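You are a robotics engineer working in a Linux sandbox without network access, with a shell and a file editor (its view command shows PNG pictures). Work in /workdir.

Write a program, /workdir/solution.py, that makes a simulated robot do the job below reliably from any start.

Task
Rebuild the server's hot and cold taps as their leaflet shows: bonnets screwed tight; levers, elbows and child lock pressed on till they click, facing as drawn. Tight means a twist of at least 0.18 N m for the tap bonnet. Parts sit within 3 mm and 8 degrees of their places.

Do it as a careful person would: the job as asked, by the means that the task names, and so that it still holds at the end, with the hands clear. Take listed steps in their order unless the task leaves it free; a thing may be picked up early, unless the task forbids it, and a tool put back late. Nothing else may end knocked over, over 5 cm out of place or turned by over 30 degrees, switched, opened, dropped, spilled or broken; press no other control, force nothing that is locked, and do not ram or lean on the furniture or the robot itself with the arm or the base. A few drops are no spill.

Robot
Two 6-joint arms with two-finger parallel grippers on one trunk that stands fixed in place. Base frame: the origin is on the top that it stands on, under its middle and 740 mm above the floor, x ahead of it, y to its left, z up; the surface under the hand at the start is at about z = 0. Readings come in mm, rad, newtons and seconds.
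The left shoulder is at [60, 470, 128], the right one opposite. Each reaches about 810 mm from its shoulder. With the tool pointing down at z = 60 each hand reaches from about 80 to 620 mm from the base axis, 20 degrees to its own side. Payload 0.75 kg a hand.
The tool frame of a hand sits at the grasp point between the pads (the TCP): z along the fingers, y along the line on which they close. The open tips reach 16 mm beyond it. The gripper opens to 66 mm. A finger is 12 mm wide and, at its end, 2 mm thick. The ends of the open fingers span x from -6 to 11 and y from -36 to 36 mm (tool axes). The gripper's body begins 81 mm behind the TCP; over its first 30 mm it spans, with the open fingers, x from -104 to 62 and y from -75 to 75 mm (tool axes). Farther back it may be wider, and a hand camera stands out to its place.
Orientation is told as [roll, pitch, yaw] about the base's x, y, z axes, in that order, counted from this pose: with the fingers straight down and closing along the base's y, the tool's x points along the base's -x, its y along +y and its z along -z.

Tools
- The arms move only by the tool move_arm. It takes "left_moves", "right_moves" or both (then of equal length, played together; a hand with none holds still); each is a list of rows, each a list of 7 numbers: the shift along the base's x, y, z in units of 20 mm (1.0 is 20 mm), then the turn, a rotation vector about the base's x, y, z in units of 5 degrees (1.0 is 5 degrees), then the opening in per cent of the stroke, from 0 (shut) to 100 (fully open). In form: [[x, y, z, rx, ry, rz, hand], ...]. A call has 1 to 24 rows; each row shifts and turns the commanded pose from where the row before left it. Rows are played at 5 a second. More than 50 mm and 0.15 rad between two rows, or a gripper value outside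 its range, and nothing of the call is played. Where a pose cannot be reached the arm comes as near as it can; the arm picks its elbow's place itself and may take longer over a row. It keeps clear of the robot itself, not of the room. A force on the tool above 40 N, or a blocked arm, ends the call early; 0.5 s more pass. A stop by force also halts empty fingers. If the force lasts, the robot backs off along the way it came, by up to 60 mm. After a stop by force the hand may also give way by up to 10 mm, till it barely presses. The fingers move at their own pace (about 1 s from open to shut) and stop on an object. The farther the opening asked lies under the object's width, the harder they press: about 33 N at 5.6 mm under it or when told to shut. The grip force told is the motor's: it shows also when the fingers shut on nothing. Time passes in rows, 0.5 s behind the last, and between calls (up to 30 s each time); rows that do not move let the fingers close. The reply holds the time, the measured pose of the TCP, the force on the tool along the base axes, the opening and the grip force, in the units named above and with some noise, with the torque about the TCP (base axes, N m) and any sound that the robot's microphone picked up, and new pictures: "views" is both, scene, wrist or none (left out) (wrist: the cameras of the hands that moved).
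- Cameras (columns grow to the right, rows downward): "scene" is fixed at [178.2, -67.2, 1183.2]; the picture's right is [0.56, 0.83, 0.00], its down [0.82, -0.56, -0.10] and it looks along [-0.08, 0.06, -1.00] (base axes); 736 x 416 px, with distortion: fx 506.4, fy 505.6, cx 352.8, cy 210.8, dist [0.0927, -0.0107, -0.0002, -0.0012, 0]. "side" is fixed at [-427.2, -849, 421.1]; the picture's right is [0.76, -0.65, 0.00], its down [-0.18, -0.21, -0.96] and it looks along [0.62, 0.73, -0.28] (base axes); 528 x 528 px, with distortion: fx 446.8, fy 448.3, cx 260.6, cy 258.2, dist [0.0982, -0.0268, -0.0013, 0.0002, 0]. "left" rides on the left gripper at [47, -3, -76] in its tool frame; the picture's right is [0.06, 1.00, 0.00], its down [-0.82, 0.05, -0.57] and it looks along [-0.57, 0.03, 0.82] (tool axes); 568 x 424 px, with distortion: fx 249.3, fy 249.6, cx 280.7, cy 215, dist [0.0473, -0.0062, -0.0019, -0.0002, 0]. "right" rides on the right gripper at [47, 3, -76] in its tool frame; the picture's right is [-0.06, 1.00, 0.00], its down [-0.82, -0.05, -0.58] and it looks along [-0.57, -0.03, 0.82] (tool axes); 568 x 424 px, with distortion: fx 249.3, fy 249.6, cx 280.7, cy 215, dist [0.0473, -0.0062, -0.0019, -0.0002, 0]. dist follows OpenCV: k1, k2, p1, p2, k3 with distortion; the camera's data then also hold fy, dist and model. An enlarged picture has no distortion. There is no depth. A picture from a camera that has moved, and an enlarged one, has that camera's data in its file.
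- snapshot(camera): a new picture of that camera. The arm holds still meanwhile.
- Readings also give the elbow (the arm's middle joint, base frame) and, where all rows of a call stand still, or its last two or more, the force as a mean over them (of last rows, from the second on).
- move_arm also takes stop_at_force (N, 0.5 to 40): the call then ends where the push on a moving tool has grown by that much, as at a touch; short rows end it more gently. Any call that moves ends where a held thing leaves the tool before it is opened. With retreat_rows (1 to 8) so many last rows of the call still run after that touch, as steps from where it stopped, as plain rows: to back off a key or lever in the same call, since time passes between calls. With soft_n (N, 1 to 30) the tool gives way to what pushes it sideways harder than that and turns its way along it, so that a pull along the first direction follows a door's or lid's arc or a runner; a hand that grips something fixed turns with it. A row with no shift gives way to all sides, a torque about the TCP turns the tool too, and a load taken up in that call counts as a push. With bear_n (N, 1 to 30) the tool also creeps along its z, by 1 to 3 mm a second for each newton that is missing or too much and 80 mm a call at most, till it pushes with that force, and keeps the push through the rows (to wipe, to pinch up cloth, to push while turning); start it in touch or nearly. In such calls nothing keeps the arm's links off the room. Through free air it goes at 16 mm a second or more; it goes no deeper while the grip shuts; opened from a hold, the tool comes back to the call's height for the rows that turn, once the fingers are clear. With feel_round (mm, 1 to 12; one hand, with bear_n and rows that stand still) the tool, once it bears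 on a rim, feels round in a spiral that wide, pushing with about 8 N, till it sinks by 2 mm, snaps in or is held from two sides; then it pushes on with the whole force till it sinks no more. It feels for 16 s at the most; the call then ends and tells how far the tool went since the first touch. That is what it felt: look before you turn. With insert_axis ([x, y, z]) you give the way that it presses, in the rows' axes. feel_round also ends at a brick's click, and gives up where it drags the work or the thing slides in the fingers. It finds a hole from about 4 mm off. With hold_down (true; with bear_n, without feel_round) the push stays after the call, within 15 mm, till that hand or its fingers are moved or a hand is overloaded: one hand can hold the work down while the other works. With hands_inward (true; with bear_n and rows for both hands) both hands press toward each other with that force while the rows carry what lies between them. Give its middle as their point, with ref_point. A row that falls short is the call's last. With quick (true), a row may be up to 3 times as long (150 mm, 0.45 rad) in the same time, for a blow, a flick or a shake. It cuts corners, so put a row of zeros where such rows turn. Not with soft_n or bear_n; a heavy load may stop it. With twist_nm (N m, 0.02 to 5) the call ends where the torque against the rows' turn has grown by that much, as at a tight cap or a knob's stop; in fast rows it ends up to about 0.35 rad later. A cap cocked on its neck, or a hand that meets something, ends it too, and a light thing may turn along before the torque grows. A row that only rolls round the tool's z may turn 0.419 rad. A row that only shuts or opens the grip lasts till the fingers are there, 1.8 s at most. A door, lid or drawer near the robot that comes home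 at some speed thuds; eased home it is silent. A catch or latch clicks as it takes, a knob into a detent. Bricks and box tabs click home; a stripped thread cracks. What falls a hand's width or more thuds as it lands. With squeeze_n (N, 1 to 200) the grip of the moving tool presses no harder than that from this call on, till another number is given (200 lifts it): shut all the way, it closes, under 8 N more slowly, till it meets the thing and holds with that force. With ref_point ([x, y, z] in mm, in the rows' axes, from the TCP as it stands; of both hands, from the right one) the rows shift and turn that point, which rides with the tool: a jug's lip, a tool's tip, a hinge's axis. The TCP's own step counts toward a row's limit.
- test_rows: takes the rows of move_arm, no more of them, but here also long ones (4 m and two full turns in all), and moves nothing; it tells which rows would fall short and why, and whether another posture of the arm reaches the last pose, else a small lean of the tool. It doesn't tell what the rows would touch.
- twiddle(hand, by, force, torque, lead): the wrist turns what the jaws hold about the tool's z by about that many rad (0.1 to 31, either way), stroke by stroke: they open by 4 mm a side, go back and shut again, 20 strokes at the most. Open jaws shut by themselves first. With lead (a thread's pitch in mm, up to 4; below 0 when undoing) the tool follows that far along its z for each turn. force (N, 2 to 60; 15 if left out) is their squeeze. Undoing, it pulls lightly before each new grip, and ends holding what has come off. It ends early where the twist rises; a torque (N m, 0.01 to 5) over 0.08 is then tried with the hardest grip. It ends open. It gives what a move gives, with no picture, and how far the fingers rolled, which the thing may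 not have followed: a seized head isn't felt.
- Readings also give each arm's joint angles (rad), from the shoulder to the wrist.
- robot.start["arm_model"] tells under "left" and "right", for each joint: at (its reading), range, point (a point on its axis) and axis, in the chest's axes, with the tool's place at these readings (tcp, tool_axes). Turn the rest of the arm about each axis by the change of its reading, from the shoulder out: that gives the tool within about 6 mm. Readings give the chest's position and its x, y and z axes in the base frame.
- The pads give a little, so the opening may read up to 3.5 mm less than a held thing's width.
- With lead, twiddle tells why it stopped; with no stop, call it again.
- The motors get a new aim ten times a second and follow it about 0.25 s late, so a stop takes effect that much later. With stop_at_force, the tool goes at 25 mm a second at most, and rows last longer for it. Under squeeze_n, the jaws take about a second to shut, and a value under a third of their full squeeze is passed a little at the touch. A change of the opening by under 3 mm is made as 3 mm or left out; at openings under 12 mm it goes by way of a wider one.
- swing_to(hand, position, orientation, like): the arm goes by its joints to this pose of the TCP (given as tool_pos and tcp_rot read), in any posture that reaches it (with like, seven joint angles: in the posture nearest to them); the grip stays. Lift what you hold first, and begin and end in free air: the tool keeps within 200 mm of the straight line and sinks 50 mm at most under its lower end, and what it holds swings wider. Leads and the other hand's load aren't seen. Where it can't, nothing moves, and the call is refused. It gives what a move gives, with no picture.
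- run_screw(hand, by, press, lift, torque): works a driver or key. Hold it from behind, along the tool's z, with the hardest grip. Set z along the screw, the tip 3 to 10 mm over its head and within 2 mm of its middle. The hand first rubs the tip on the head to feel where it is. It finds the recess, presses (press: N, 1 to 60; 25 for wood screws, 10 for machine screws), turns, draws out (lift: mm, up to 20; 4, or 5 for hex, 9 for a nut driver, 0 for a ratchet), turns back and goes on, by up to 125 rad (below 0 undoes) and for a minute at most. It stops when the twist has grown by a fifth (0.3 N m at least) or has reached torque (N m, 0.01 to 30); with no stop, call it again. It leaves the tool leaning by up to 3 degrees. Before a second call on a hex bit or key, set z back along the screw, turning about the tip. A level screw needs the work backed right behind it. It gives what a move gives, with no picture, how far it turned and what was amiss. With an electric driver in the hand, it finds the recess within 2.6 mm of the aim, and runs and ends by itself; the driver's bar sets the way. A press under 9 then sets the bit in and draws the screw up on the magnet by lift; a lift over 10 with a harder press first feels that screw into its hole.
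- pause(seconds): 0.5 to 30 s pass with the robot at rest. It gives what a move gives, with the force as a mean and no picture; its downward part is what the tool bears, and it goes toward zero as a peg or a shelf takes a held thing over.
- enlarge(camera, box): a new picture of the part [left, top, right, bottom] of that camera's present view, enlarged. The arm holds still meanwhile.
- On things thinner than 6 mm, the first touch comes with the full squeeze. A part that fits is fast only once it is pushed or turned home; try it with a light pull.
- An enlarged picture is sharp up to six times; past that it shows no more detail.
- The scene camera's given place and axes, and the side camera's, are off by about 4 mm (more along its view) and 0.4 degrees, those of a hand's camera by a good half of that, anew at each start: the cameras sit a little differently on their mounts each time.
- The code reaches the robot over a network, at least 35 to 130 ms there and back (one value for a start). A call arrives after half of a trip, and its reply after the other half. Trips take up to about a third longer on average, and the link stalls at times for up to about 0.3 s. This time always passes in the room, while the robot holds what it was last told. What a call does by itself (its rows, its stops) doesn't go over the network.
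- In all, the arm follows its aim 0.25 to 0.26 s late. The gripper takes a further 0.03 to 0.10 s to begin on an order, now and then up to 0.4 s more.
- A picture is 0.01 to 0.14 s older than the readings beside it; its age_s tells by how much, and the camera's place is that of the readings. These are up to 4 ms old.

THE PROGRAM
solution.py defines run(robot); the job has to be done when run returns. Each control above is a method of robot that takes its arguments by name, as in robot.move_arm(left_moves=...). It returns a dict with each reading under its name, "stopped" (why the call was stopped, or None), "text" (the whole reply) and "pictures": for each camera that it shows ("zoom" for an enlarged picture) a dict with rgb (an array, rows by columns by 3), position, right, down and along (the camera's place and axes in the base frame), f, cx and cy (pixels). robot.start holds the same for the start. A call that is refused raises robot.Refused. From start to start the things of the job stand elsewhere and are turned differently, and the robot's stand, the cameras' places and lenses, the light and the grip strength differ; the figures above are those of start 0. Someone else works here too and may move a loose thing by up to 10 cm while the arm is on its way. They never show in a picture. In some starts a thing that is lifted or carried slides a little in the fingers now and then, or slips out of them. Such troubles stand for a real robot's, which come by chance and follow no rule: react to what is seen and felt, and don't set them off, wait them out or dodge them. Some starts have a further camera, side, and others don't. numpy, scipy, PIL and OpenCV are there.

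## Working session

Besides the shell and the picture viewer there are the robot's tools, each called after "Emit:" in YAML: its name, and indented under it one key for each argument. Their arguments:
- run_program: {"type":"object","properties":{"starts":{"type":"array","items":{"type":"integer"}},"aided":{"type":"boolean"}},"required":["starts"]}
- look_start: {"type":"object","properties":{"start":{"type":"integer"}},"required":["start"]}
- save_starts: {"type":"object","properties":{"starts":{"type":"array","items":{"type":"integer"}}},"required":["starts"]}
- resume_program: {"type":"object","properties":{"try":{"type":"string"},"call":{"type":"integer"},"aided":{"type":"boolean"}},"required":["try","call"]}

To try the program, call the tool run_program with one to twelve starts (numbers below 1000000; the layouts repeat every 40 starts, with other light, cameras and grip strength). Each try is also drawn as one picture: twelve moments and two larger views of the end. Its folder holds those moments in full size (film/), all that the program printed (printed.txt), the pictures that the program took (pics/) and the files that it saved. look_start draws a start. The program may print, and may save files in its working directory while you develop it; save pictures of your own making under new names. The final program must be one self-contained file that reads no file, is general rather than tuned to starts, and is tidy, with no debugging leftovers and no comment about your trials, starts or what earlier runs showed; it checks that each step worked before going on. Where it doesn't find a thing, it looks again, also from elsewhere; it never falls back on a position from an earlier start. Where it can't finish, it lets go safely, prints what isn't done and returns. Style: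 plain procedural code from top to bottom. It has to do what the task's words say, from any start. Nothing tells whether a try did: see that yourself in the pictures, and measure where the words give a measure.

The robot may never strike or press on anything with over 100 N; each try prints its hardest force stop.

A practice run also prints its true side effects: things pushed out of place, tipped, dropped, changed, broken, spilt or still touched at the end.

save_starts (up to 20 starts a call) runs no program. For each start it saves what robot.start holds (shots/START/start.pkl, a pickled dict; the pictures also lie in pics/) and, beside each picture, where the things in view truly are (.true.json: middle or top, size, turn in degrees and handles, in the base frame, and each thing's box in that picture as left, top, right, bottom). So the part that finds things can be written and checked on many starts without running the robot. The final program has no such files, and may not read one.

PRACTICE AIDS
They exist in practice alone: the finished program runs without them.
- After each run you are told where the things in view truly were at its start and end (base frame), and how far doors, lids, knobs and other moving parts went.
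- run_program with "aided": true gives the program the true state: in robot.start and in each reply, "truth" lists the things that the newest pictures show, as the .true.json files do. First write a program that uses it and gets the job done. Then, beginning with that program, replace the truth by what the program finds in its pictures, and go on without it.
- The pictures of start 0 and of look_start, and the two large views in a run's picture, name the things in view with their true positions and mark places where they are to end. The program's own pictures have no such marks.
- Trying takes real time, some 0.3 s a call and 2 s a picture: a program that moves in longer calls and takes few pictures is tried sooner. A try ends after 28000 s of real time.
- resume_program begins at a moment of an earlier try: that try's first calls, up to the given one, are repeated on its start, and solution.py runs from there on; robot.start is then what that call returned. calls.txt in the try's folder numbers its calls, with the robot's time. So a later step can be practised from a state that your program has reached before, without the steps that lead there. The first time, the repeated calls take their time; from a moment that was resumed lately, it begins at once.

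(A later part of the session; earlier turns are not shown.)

Emit:
run_program:
  starts: [0,40,80,120]
  aided: true

```text
start 0: the program ran to its end; ended at 223 s after 161 calls; force stops 0; side effects: none; picture: runs/017_start0/film.png
truly, at the start (base frame, mm): valve cup middle [96.0, 118.0, 10.0], turned -171.0 degrees; valve stem middle [361.0, 198.0, 26.0], turned 149.0 degrees; valve spring middle [339.0, 261.0, 8.0], turned 134.0 degrees; sealing ring middle [232.0, 350.0, 21.0], turned -78.0 degrees; valve cup middle [100.0, -5.0, 10.0], turned 144.0 degrees; valve stem middle [191.0, -127.0, 26.0], turned -122.0 degrees; valve spring middle [279.0, 195.0, 8.0], turned -139.0 degrees; sealing ring middle [286.0, -285.0, 21.0], turned -69.0 degrees; tap bonnet middle [28.0, 94.0, 12.0], turned 93.0 degrees; red tap lever middle [6.0, -300.0, 13.0], turned -27.0 degrees; inlet elbow middle [350.0, 362.0, 8.0], turned -113.0 degrees; tap bonnet middle [121.0, -113.0, 12.0], turned -75.0 degrees; blue tap lever middle [45.0, 306.0, 10.0], turned -4.0 degrees; inlet elbow middle [22.0, -90.0, 8.0], turned 131.0 degrees; child lock button middle [121.0, 62.0, 7.0], turned 55.0 degrees; tap parts block middle [242.0, 303.0, 10.0], turned -78.0 degrees
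truly, at the end (base frame, mm): valve stem middle [361.0, 198.0, 26.0], turned 149.0 degrees; valve spring middle [339.0, 261.0, 8.0], turned 134.0 degrees; sealing ring middle [232.0, 350.0, 21.0], turned -78.0 degrees; valve cup middle [192.0, -6.0, 86.0], turned 82.0 degrees; valve stem middle [191.0, -127.0, 26.0], turned -122.0 degrees; valve spring middle [279.0, 195.0, 8.0], turned -139.0 degrees; sealing ring middle [286.0, -285.0, 21.0], turned -69.0 degrees; tap bonnet middle [28.0, 94.0, 12.0], turned 93.0 degrees; red tap lever middle [6.0, -300.0, 13.0], turned -27.0 degrees; inlet elbow middle [350.0, 362.0, 8.0], turned -113.0 degrees; tap bonnet middle [121.0, -113.0, 12.0], turned -75.0 degrees; blue tap lever middle [45.0, 306.0, 10.0], turned -4.0 degrees; inlet elbow middle [22.0, -90.0, 8.0], turned 131.0 degrees; child lock button middle [121.0, 62.0, 7.0], turned 55.0 degrees; tap parts block middle [269.0, -240.0, 10.0], turned -69.0 degrees; tap leaflet middle [506.0, 142.0, 133.0], turned -92.0 degrees

start 40: the program ran to its end; ended at 219 s after 166 calls; force stops 0; side effects: none; picture: runs/017_start40/film.png
truly, at the start (base frame, mm): valve cup middle [96.0, 118.0, 10.0], turned -171.0 degrees; valve stem middle [361.0, 198.0, 26.0], turned 149.0 degrees; valve spring middle [339.0, 261.0, 8.0], turned 134.0 degrees; sealing ring middle [232.0, 350.0, 21.0], turned -78.0 degrees; valve cup middle [100.0, -5.0, 10.0], turned 144.0 degrees; valve stem middle [191.0, -127.0, 26.0], turned -122.0 degrees; valve spring middle [279.0, 195.0, 8.0], turned -139.0 degrees; sealing ring middle [286.0, -285.0, 21.0], turned -69.0 degrees; tap bonnet middle [28.0, 94.0, 12.0], turned 93.0 degrees; red tap lever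 middle [6.0, -300.0, 13.0], turned -27.0 degrees; inlet elbow middle [350.0, 362.0, 8.0], turned -113.0 degrees; tap bonnet middle [121.0, -113.0, 12.0], turned -75.0 degrees; blue tap lever middle [45.0, 306.0, 10.0], turned -4.0 degrees; inlet elbow middle [22.0, -90.0, 8.0], turned 131.0 degrees; child lock button middle [121.0, 62.0, 7.0], turned 55.0 degrees; tap parts block middle [269.0, -240.0, 10.0], turned -69.0 degrees
truly, at the end (base frame, mm): valve cup middle [192.0, 90.0, 86.0], turned -162.0 degrees; valve stem middle [361.0, 198.0, 26.0], turned 149.0 degrees; valve spring middle [339.0, 261.0, 8.0], turned 134.0 degrees; sealing ring middle [232.0, 350.0, 21.0], turned -78.0 degrees; valve cup middle [192.0, -6.0, 87.0], turned 127.0 degrees; valve stem middle [191.0, -127.0, 26.0], turned -122.0 degrees; valve spring middle [279.0, 195.0, 8.0], turned -139.0 degrees; sealing ring middle [286.0, -285.0, 21.0], turned -69.0 degrees; tap bonnet middle [28.0, 94.0, 12.0], turned 93.0 degrees; red tap lever middle [6.0, -300.0, 13.0], turned -27.0 degrees; inlet elbow middle [350.0, 362.0, 8.0], turned -113.0 degrees; tap bonnet middle [121.0, -113.0, 12.0], turned -75.0 degrees; blue tap lever middle [45.0, 306.0, 10.0], turned -4.0 degrees; inlet elbow middle [22.0, -90.0, 8.0], turned 131.0 degrees; child lock button middle [121.0, 62.0, 7.0], turned 55.0 degrees; tap parts block middle [269.0, -240.0, 10.0], turned -69.0 degrees

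start 80: the program ran to its end; ended at 195 s after 166 calls; force stops 0; side effects: none; picture: runs/017_start80/film.png
truly, at the start (base frame, mm): valve cup middle [96.0, 118.0, 10.0], turned -171.0 degrees; valve stem middle [361.0, 198.0, 26.0], turned 149.0 degrees; valve spring middle [339.0, 261.0, 8.0], turned 134.0 degrees; sealing ring middle [232.0, 350.0, 21.0], turned -78.0 degrees; valve cup middle [100.0, -5.0, 10.0], turned 144.0 degrees; valve stem middle [191.0, -127.0, 26.0], turned -122.0 degrees; valve spring middle [279.0, 195.0, 8.0], turned -139.0 degrees; sealing ring middle [286.0, -285.0, 21.0], turned -69.0 degrees; tap bonnet middle [28.0, 94.0, 12.0], turned 93.0 degrees; red tap lever middle [6.0, -300.0, 13.0], turned -27.0 degrees; inlet elbow middle [350.0, 362.0, 8.0], turned -113.0 degrees; tap bonnet middle [121.0, -113.0, 12.0], turned -75.0 degrees; blue tap lever middle [45.0, 306.0, 10.0], turned -4.0 degrees; inlet elbow middle [22.0, -90.0, 8.0], turned 131.0 degrees; child lock button middle [121.0, 62.0, 7.0], turned 55.0 degrees; tap parts block middle [269.0, -240.0, 10.0], turned -69.0 degrees
truly, at the end (base frame, mm): valve stem middle [361.0, 198.0, 26.0], turned 149.0 degrees; valve spring middle [339.0, 261.0, 8.0], turned 134.0 degrees; sealing ring middle [232.0, 350.0, 21.0], turned -78.0 degrees; valve cup middle [200.0, 13.0, 14.0], turned 176.0 degrees; valve stem middle [191.0, -127.0, 26.0], turned -122.0 degrees; sealing ring middle [286.0, -285.0, 21.0], turned -69.0 degrees; tap bonnet middle [28.0, 94.0, 12.0], turned 93.0 degrees; red tap lever middle [6.0, -300.0, 13.0], turned -27.0 degrees; inlet elbow middle [350.0, 362.0, 8.0], turned -113.0 degrees; tap bonnet middle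 [121.0, -113.0, 12.0], turned -75.0 degrees; blue tap lever middle [45.0, 306.0, 10.0], turned -4.0 degrees; inlet elbow middle [22.0, -90.0, 8.0], turned 131.0 degrees; child lock button middle [121.0, 62.0, 7.0], turned 55.0 degrees; tap parts block middle [269.0, -240.0, 10.0], turned -69.0 degrees; tap parts block middle [242.0, 303.0, 10.0], turned -78.0 degrees; tap leaflet middle [506.0, 142.0, 133.0], turned -92.0 degrees

start 120: the program ran to its end; ended at 206 s after 156 calls; force stops 0; side effects: none; picture: runs/017_start120/film.png
truly, at the start (base frame, mm): valve cup middle [96.0, 118.0, 10.0], turned -171.0 degrees; valve stem middle [361.0, 198.0, 26.0], turned 149.0 degrees; valve spring middle [339.0, 261.0, 8.0], turned 134.0 degrees; sealing ring middle [232.0, 350.0, 21.0], turned -78.0 degrees; valve cup middle [100.0, -5.0, 10.0], turned 144.0 degrees; valve stem middle [191.0, -127.0, 26.0], turned -122.0 degrees; valve spring middle [279.0, 195.0, 8.0], turned -139.0 degrees; sealing ring middle [286.0, -285.0, 21.0], turned -69.0 degrees; tap bonnet middle [28.0, 94.0, 12.0], turned 93.0 degrees; red tap lever middle [6.0, -300.0, 13.0], turned -27.0 degrees; inlet elbow middle [350.0, 362.0, 8.0], turned -113.0 degrees; tap bonnet middle [121.0, -113.0, 12.0], turned -75.0 degrees; blue tap lever middle [45.0, 306.0, 10.0], turned -4.0 degrees; inlet elbow middle [22.0, -90.0, 8.0], turned 131.0 degrees; child lock button middle [121.0, 62.0, 7.0], turned 55.0 degrees; tap parts block middle [269.0, -240.0, 10.0], turned -69.0 degrees
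truly, at the end (base frame, mm): valve cup middle [192.0, 90.0, 86.0], turned -155.0 degrees; valve stem middle [361.0, 198.0, 26.0], turned 149.0 degrees; valve spring middle [339.0, 261.0, 8.0], turned 134.0 degrees; sealing ring middle [232.0, 350.0, 21.0], turned -78.0 degrees; valve cup middle [191.0, -8.0, 60.0], turned 94.0 degrees; valve stem middle [191.0, -127.0, 26.0], turned -122.0 degrees; valve spring middle [279.0, 195.0, 8.0], turned -139.0 degrees; sealing ring middle [286.0, -285.0, 21.0], turned -69.0 degrees; tap bonnet middle [28.0, 94.0, 12.0], turned 93.0 degrees; red tap lever middle [6.0, -300.0, 13.0], turned -27.0 degrees; inlet elbow middle [350.0, 362.0, 8.0], turned -113.0 degrees; tap bonnet middle [121.0, -113.0, 12.0], turned -75.0 degrees; blue tap lever middle [45.0, 306.0, 10.0], turned -4.0 degrees; inlet elbow middle [22.0, -90.0, 8.0], turned 131.0 degrees; child lock button middle [121.0, 62.0, 7.0], turned 55.0 degrees; tap parts block middle [269.0, -240.0, 10.0], turned -69.0 degrees
```

```bash
cd /workdir && for s in 0 40 80 120; do echo == $s; grep -E "PROBE|<move|RESULT|Error" runs/017_start$s/out.txt | cut -c8-210| sed 's/  */ /g'; done
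```

```text
== 0
#41 PROBE (0, 0, 0) miss [-0.2 0.3] after [1. 0.7 0.3] dF [ 2. -9. 5.] w 17.8 est [-0. 0.] 84 q0.64 true 0 83.0
#49 PROBE (0.7, 0, 0) miss [ 0.4 -0.1] after [0.9 0.4 1.5] dF [ 6. -12. 5.] w 17.8 est [-0. -0.] 85 q0.63 true 0 84.0
#57 PROBE (-0.7, 0, 0) miss [-0.7 -0.1] after [0.7 0.4 1.7] dF [0. 2. 5.] w 17.8 est [14. 1.] 87 q0.85 true 16 87.0
#69 PROBE (1.4, 0, 0) miss [ 0.5 -0. ] after [1.2 0.6 2.4] dF [-2. 10. 8.] w 17.8 est [8. 0.] 83 q0.71 true 13 87.0
#79 PROBE (-1.4, 0, 0) miss [-1.5 0.2] after [-0.6 -0.2 3.6] dF [-1. 3. 12.] w 17.8 est [-16. 1.] 83 q0.51 true 5 89.0
#89 PROBE (0, 0, 0) miss [-0.2 -0.1] after [0.3 0.4 3.9] dF [-1. -8. 6.] w 17.8 est [0. 1.] 86 q0.57 true 24 90.0
#92 RESULT cup [([191.0, 90.0, 86.0], -169.0, 42, [70.0, 103.0])] tap [196.6 90.6]
#108 <move_arm> {} left hand out of reach, approached as far as the arm can: row 4 (row 4: joint 5 at its end (1 is at the shoulder); short by 13.0 mm and 0.105 rad)
#114 PROBE (0, 0, 0) miss [0.2 0.3] after [-1.3 -0.2 2. ] dF [ 2. -5. 9.] w 17.8 est [-35. 2.] 93 q0.62 true 38 91.0
#126 PROBE (0, 1, 0) miss [0.1 0.6] after [ 1.1 1.1 -0.1] dF [ 0. -3. 2.] w 17.8 est [-3. 0.] 84 q0.73 true 3 83.0
#133 PROBE (0, -1, 0) miss [-0.2 -1.5] after [-1.7 -1.6 6.7] dF [-1. 3. 6.] w 16.0 est [1. 1.] 91 q0.51 true 2 91.0
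#142 PROBE (1, 1, 0) miss [0.8 0.6] after [-0.1 1.5 4.8] dF [ 1. -9. 12.] w 15.8 est [-0. -0.] 90 q0.46 true 4 90.0
#149 PROBE (-1, -1, 0) miss [-1. -1.] after [ 0.9 -1.6 2.7] dF [ 1. -1. 16.] w 16.2 est [-1. -3.] 88 q0.53 true 2 86.0
#157 PROBE (0, 0, 0) miss [0.2 0.1] after [0.6 0.6 4.7] dF [-4. 13. 13.] w 16.3 est [14. -1.] 88 q0.43 true 17 87.0
#161 RESULT cup [([192.0, -6.0, 86.0], 82.0, 23, [71.0, 100.0])] tap [197. -5.4]
== 40
#44 PROBE (0, 0, 1) miss [0.2 0.1] after [-0. 0.1 0.3] dF [ 4. -10. 7.] w 16.8 est [-2. 0.] 84 q0.70 true 2 83.0
#51 PROBE (0.7, 0, 1) miss [0.8 0.1] after [ 1.1 -0.1 -0.9] dF [-2. 9. 3.] w 16.8 est [-1. 0.] 83 q0.71 true 0 82.0
#61 PROBE (-0.7, 0, 1) miss [-0.5 0.4] after [ 0.2 -0.5 -0.5] dF [ 3. -8. 5.] w 16.8 est [-1. 0.] 83 q0.67 true 1 83.0
#71 PROBE (1.4, 0, 1) miss [1.6 0.4] after [ 1.2 -0.7 0.1] dF [ 4. -12. 6.] w 16.8 est [1. 0.] 83 q0.69 true 2 83.0
#80 PROBE (-1.4, 0, 1) miss [-1.5 -0.4] after [-0.1 0.9 1.1] dF [-4. 11. 8.] w 16.8 est [11. 0.] 88 q0.84 true 13 87.0
#91 PROBE (0, 0, 1) miss [ 0. -0.4] after [ 1.1 0.2 -0.2] dF [-1. 6. 10.] w 16.8 est [6. 2.] 77 q0.55 true 23 86.0
#94 RESULT cup [([192.0, 90.0, 86.0], -162.0, 22, [73.0, 99.0])] tap [196.3 90.4]
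#110 <move_arm> {} left hand out of reach, approached as far as the arm can: row 4 (row 4: joint 5 at its end (1 is at the shoulder); short by 12.0 mm and 0.105 rad)
#119 PROBE (0, 0, 1) miss [ 0.1 -0.1] after [-0.7 0.4 3.2] dF [ 2. -3. 6.] w 16.8 est [-31. 1.] 92 q0.68 true 33 90.0
#127 PROBE (0, 1, 1) miss [0.3 1. ] after [-0.6 0.7 -0.3] dF [ 1. -8. 4.] w 16.8 est [-10. 0.] 84 q0.70 true 9 83.0
#136 PROBE (0, -1, 1) miss [ 0.2 -1.3] after [ 0.2 -1.1 1.1] dF [ 1. -10. 3.] w 16.8 est [-6. -0.] 84 q0.63 true 7 84.0
#143 PROBE (1, 1, 1) miss [1. 0.9] after [ 0.5 1.1 -0.4] dF [-1. 0. -1.] w 16.8 est [-6. 1.] 83 q0.66 true 6 83.0
#155 PROBE (-1, -1, 1) miss [-1.1 -2.4] after [-2.4 -0.7 5.2] dF [-0. -2. 4.] w 16.8 est [1. 0.] 91 q0.59 true 4 92.0
#162 PROBE (0, 0, 1) miss [ 0.5 -0.2] after [-1.6 -0.6 5.9] dF [ 2. -8. 9.] w 17.0 est [20. 0.] 90 q0.75 true 21 90.0
#166 RESULT cup [([192.0, -6.0, 87.0], 127.0, 43, [70.0, 103.0])] tap [196.4 -5.6]
== 80
#47 PROBE (0, 0, 1.8) miss [-0.2 0. ] after [ 0.2 -0.5 0.4] dF [ 2. -6. 5.] w 16.8 est [-2. 1.] 84 q0.69 true 1 83.0
#59 PROBE (0.7, 0, 1.8) miss [ 0.1 -0.2] after [1.2 1.6 1.3] dF [-4. 9. 3.] w 16.8 est [-1. 1.] 84 q0.67 true 1 83.0
#71 PROBE (-0.7, 0, 1.8) miss [-0.2 -0.5] after [0.1 0.4 2.1] dF [ 1. -7. 9.] w 16.8 est [23. -0.] 90 q0.82 true 15 88.0
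#82 PROBE (1.4, 0, 1.8) miss [1. 0.2] after [0.7 0.1 1.7] dF [ 2. -7. 12.] w 16.8 est [-22. -0.] 89 q0.73 true 23 88.0
#89 PROBE (-1.4, 0, 1.8) miss [-1.2 -0. ] after [-0.4 -0.5 1.8] dF [-3. 8. 15.] w 16.8 est [1. 0.] 85 q0.66 true 1 85.0
#101 PROBE (0, 0, 1.8) miss [-0.3 0.1] after [-0.3 0.2 1.6] dF [ 5. -13. 17.] w 16.8 est [0. 0.] 85 q0.64 true 0 85.0
#104 RESULT cup [([193.0, 88.0, 60.0], -174.0, 0, [50.0, 70.0])] tap [197.1 90.5]
#121 PROBE (0, 0, 1.8) miss [-0.1 -0. ] after [-0.5 0.7 -0.2] dF [ 4. -15. 7.] w 16.8 est [-5. -1.] 83 q0.62 true 6 84.0
#130 PROBE (0, 1, 1.8) miss [0.2 1.1] after [0.1 1.8 0.5] dF [ 3. -12. 5.] w 16.8 est [28. 0.] 90 q0.51 true 2 84.0
#133 <move_arm> {} left hand out of reach, approached as far as the arm can: row 5 (row 5: joint 5 at its end (1 is at the shoulder); short by 13.0 mm and 0.105 rad)
#135 <move_arm> {} left hand out of reach, approached as far as the arm can: row 1 (row 1: joint 5 at its end (1 is at the shoulder); short by 5.0 mm and 0.035 rad)
#136 <move_arm> {} left hand out of reach, approached as far as the arm can: row 1 (row 1: joint 5 at its end (1 is at the shoulder); short by 6.0 mm and 0.035 rad)
#137 <move_arm> {} left hand out of reach, approached as far as the arm can: row 1 (row 1: joint 5 at its end (1 is at the shoulder); short by 10.0 mm and 0.07 rad)
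#138 PROBE (0, -1, 1.8) miss [15.2 0.2] after [18.6 -0. 3.5] dF [ 6. -26. 8.] w 17.4 est [4. 0.] 86 q0.49 true 25 89.0
#139 <move_arm> {} left hand out of reach, approached as far as the arm can: row 3 (row 3: joint 5 at its end (1 is at the shoulder); short by 5.0 mm and 0.0 rad)
#141 <move_arm> {} left hand out of reach, approached as far as the arm can: row 1 (row 1: joint 5 at its end (1 is at the shoulder); short by 3.0 mm and 0.017 rad)
#143 <move_arm> {} left hand out of reach, approached as far as the arm can: row 1 (row 1: joint 5 at its end (1 is at the shoulder); short by 4.0 mm and 0.017 rad)
#144 <move_arm> {} left hand out of reach, approached as far as the arm can: row 1 (row 1: joint 5 at its end (1 is at the shoulder); short by 4.0 mm and 0.035 rad)
#145 <move_arm> {} left hand out of reach, approached as far as the arm can: row 1 (row 1: joint 5 at its end (1 is at the shoulder); short by 8.0 mm and 0.087 rad)
#146 PROBE (1, 1, 1.8) miss [21.1 -0.5] after [23.6 0. -6.4] dF [ 3. -10. 2.] w 17.1 est [1. 1.] 81 q0.43 true 47 81.0
#147 <move_arm> {} left hand out of reach, approached as far as the arm can: row 3 (row 3: joint 5 at its end (1 is at the shoulder); short by 4.0 mm and 0.0 rad)
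#149 <move_arm> {} left hand out of reach, approached as far as the arm can: row 3 (row 3: joint 5 at its end (1 is at the shoulder); short by 3.0 mm and 0.0 rad)
#151 <move_arm> {} left hand out of reach, approached as far as the arm can: row 2 (row 2: joint 5 at its end (1 is at the shoulder); short by 5.0 mm and 0.0 rad)
#152 <move_arm> {} left hand out of reach, approached as far as the arm can: row 1 (row 1: joint 5 at its end (1 is at the shoulder); short by 4.0 mm and 0.017 rad)
#153 <move_arm> {} left hand out of reach, approached as far as the arm can: row 1 (row 1: joint 5 at its end (1 is at the shoulder); short by 6.0 mm and 0.017 rad)
#154 PROBE (-1, -1, 1.8) miss [25.9 0.2] after [26. 0.3 -7.5] dF [ 1. -1. 0.] w 17.1 est [ 0. -0.] 70 q0.41 true 46 77.0
#155 <move_arm> {} left hand out of reach, approached as far as the arm can: row 3 (row 3: joint 5 at its end (1 is at the shoulder); short by 4.0 mm and 0.0 rad)
#157 <move_arm> {} left hand out of reach, approached as far as the arm can: row 2 (row 2: joint 5 at its end (1 is at the shoulder); short by 6.0 mm and 0.0 rad)
#159 <move_arm> {} left hand out of reach, approached as far as the arm can: row 2 (row 2: joint 5 at its end (1 is at the shoulder); short by 5.0 mm and 0.0 rad)
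#160 <move_arm> {} left hand out of reach, approached as far as the arm can: row 1 (row 1: joint 5 at its end (1 is at the shoulder); short by 3.0 mm and 0.017 rad)
#161 <move_arm> {} left hand out of reach, approached as far as the arm can: row 1 (row 1: joint 5 at its end (1 is at the shoulder); short by 11.0 mm and 0.017 rad)
#162 PROBE (0, 0, 1.8) miss [27.8 0.7] after [ 27.7 0.8 -14.7] dF [ 6. -17. 2.] w 17.4 est [-0. -0.] 68 q0.40 true 45 76.0
#164 <move_arm> {} left hand out of reach, approached as far as the arm can: row 2 (row 2: joint 5 at its end (1 is at the shoulder); short by 10.0 mm and 0.0 rad)
#166 RESULT cup [([200.0, 13.0, 14.0], 176.0, 0, [4.0, 24.0])] tap [197.4 -5.5]
== 120
#42 PROBE (0, 0, 1.3) miss [ 0.1 -0.1] after [-0.1 0.4 1. ] dF [-1. 2. 7.] w 15.8 est [-1. -0.] 84 q0.61 true 0 83.0
#50 PROBE (0.7, 0, 1.3) miss [ 0.7 -0.4] after [ 0.9 -0.7 0.3] dF [-3. 6. 5.] w 15.8 est [ 0. -0.] 84 q0.66 true 1 83.0
#57 PROBE (-0.7, 0, 1.3) miss [-1.2 -0. ] after [ 1.4 -0.5 4.2] dF [ 1. -6. 11.] w 15.8 est [12. 0.] 89 q0.74 true 13 88.0
#64 PROBE (1.4, 0, 1.3) miss [ 1.5 -0.1] after [ 0.9 -1. -0.2] dF [ 5. -13. 6.] w 15.8 est [0. 0.] 82 q0.77 true 1 81.0
#73 PROBE (-1.4, 0, 1.3) miss [-1.4 0. ] after [-0.2 -0.2 4.7] dF [-5. 13. 13.] w 15.8 est [-1. 0.] 90 q0.76 true 5 89.0
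#85 PROBE (0, 0, 1.3) miss [0.8 0.1] after [ 0.5 -0.5 3.4] dF [ 1. -6. 11.] w 15.8 est [1. 3.] 88 q0.64 true 21 87.0
#88 RESULT cup [([192.0, 90.0, 86.0], -155.0, 25, [72.0, 100.0])] tap [195.7 90.6]
#104 <move_arm> {} left hand out of reach, approached as far as the arm can: row 4 (row 4: joint 5 at its end (1 is at the shoulder); short by 5.0 mm and 0.052 rad)
#106 <move_arm> {} left hand out of reach, approached as far as the arm can: row 1 (row 1: joint 5 at its end (1 is at the shoulder); short by 4.0 mm and 0.017 rad)
#107 <move_arm> {} left hand out of reach, approached as far as the arm can: row 1 (row 1: joint 5 at its end (1 is at the shoulder); short by 4.0 mm and 0.017 rad)
#108 <move_arm> {} left hand out of reach, approached as far as the arm can: row 1 (row 1: joint 5 at its end (1 is at the shoulder); short by 4.0 mm and 0.052 rad)
#109 PROBE (0, 0, 1.3) miss [17.2 0.1] after [19.3 0.3 -3.7] dF [ 2. -4. 2.] w 16.3 est [-21. 0.] 85 q0.73 true 21 83.0
#110 <move_arm> {} left hand out of reach, approached as far as the arm can: row 4 (row 4: joint 5 at its end (1 is at the shoulder); short by 5.0 mm and 0.0 rad)
#118 PROBE (0, 1, 1.3) miss [-0.2 1.4] after [-0.1 0.9 1.2] dF [-0. -0. 10.] w 16.2 est [-12. 1.] 84 q0.70 true 12 85.0
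#130 PROBE (0, -1, 1.3) miss [-0.4 0.6] after [ 1.5 -0.1 -3.3] dF [-1. 6. 6.] w 16.2 est [-2. -1.] 80 q0.84 true 2 80.0
#137 PROBE (1, 1, 1.3) miss [1.1 0.5] after [ 1.7 0.7 -1.3] dF [ 2. -8. 3.] w 16.2 est [-2. -1.] 82 q0.85 true 2 82.0
#144 PROBE (-1, -1, 1.3) miss [-1.5 -0.8] after [-3.4 -0.9 8.9] dF [ 1. -7. 9.] w 16.3 est [-8. -2.] 94 q0.67 true 9 92.0
#147 <move_arm> {} left hand out of reach, approached as far as the arm can: row 4 (row 4: the arm can't take that pose from this posture; short by 6.0 mm and 0.017 rad)
#150 <move_arm> {} left hand out of reach, approached as far as the arm can: row 1 (row 1: the arm can't take that pose from this posture; short by 17.0 mm and 0.087 rad)
#151 <move_arm> {} left hand out of reach, approached as far as the arm can: row 1 (row 1: the arm can't take that pose from this posture; short by 29.0 mm and 0.122 rad)
#152 PROBE (0, 0, 1.3) miss [1.8 0.8] after [ 3.8 2.3 -1.1] dF [ 0. -2. 0.] w 14.7 est [-2. 1.] 83 q0.65 true 2 82.0
#154 <move_arm> {} left hand out of reach, approached as far as the arm can: row 1 (row 1: the arm can't take that pose from this posture; short by 13.0 mm and 0.052 rad)
#156 RESULT cup [([191.0, -8.0, 60.0], 94.0, 0, [50.0, 70.0])] tap [196.2 -5.4]
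```

```bash
cd /workdir && ls && wc -l src/*.py && cat build.py
```

```text
__pycache__
build.py
dev.py
exp1.py
exp2.py
exp3.py
exp4.py
exp5.py
exp6.py
exp7.py
exp8.py
fixm.py
harness.py
kin.py
lg.py
main.py
mont.py
partm.py
pics
runs
sf.py
sfit.py
shapefit.py
shots
solution.py
src
st12.py
start0
t1.py
t10.py
t11.py
t12.py
t13.py
t14.py
t15.py
t16.py
t17.py
t2.py
t3.py
t4.py
t5.py
t6.py
t7.py
t8.py
t9.py
tmp
vis.py
  160 src/a_geometry.py
  122 src/b_models.py
  160 src/c_vision.py
  221 src/d_arms.py
  111 src/e_room.py
   90 src/f_calibration.py
   86 src/h_planning.py
   77 src/i_handling.py
 1027 total
import glob,sys
def build(out='/workdir/main.py'):
    open(out,'w').write(''.join(open(f).read() for f in sorted(glob.glob('/workdir/src/[a-z]_*.py'))).rstrip()+'\n')
if __name__=='__main__': build(*sys.argv[1:])
```

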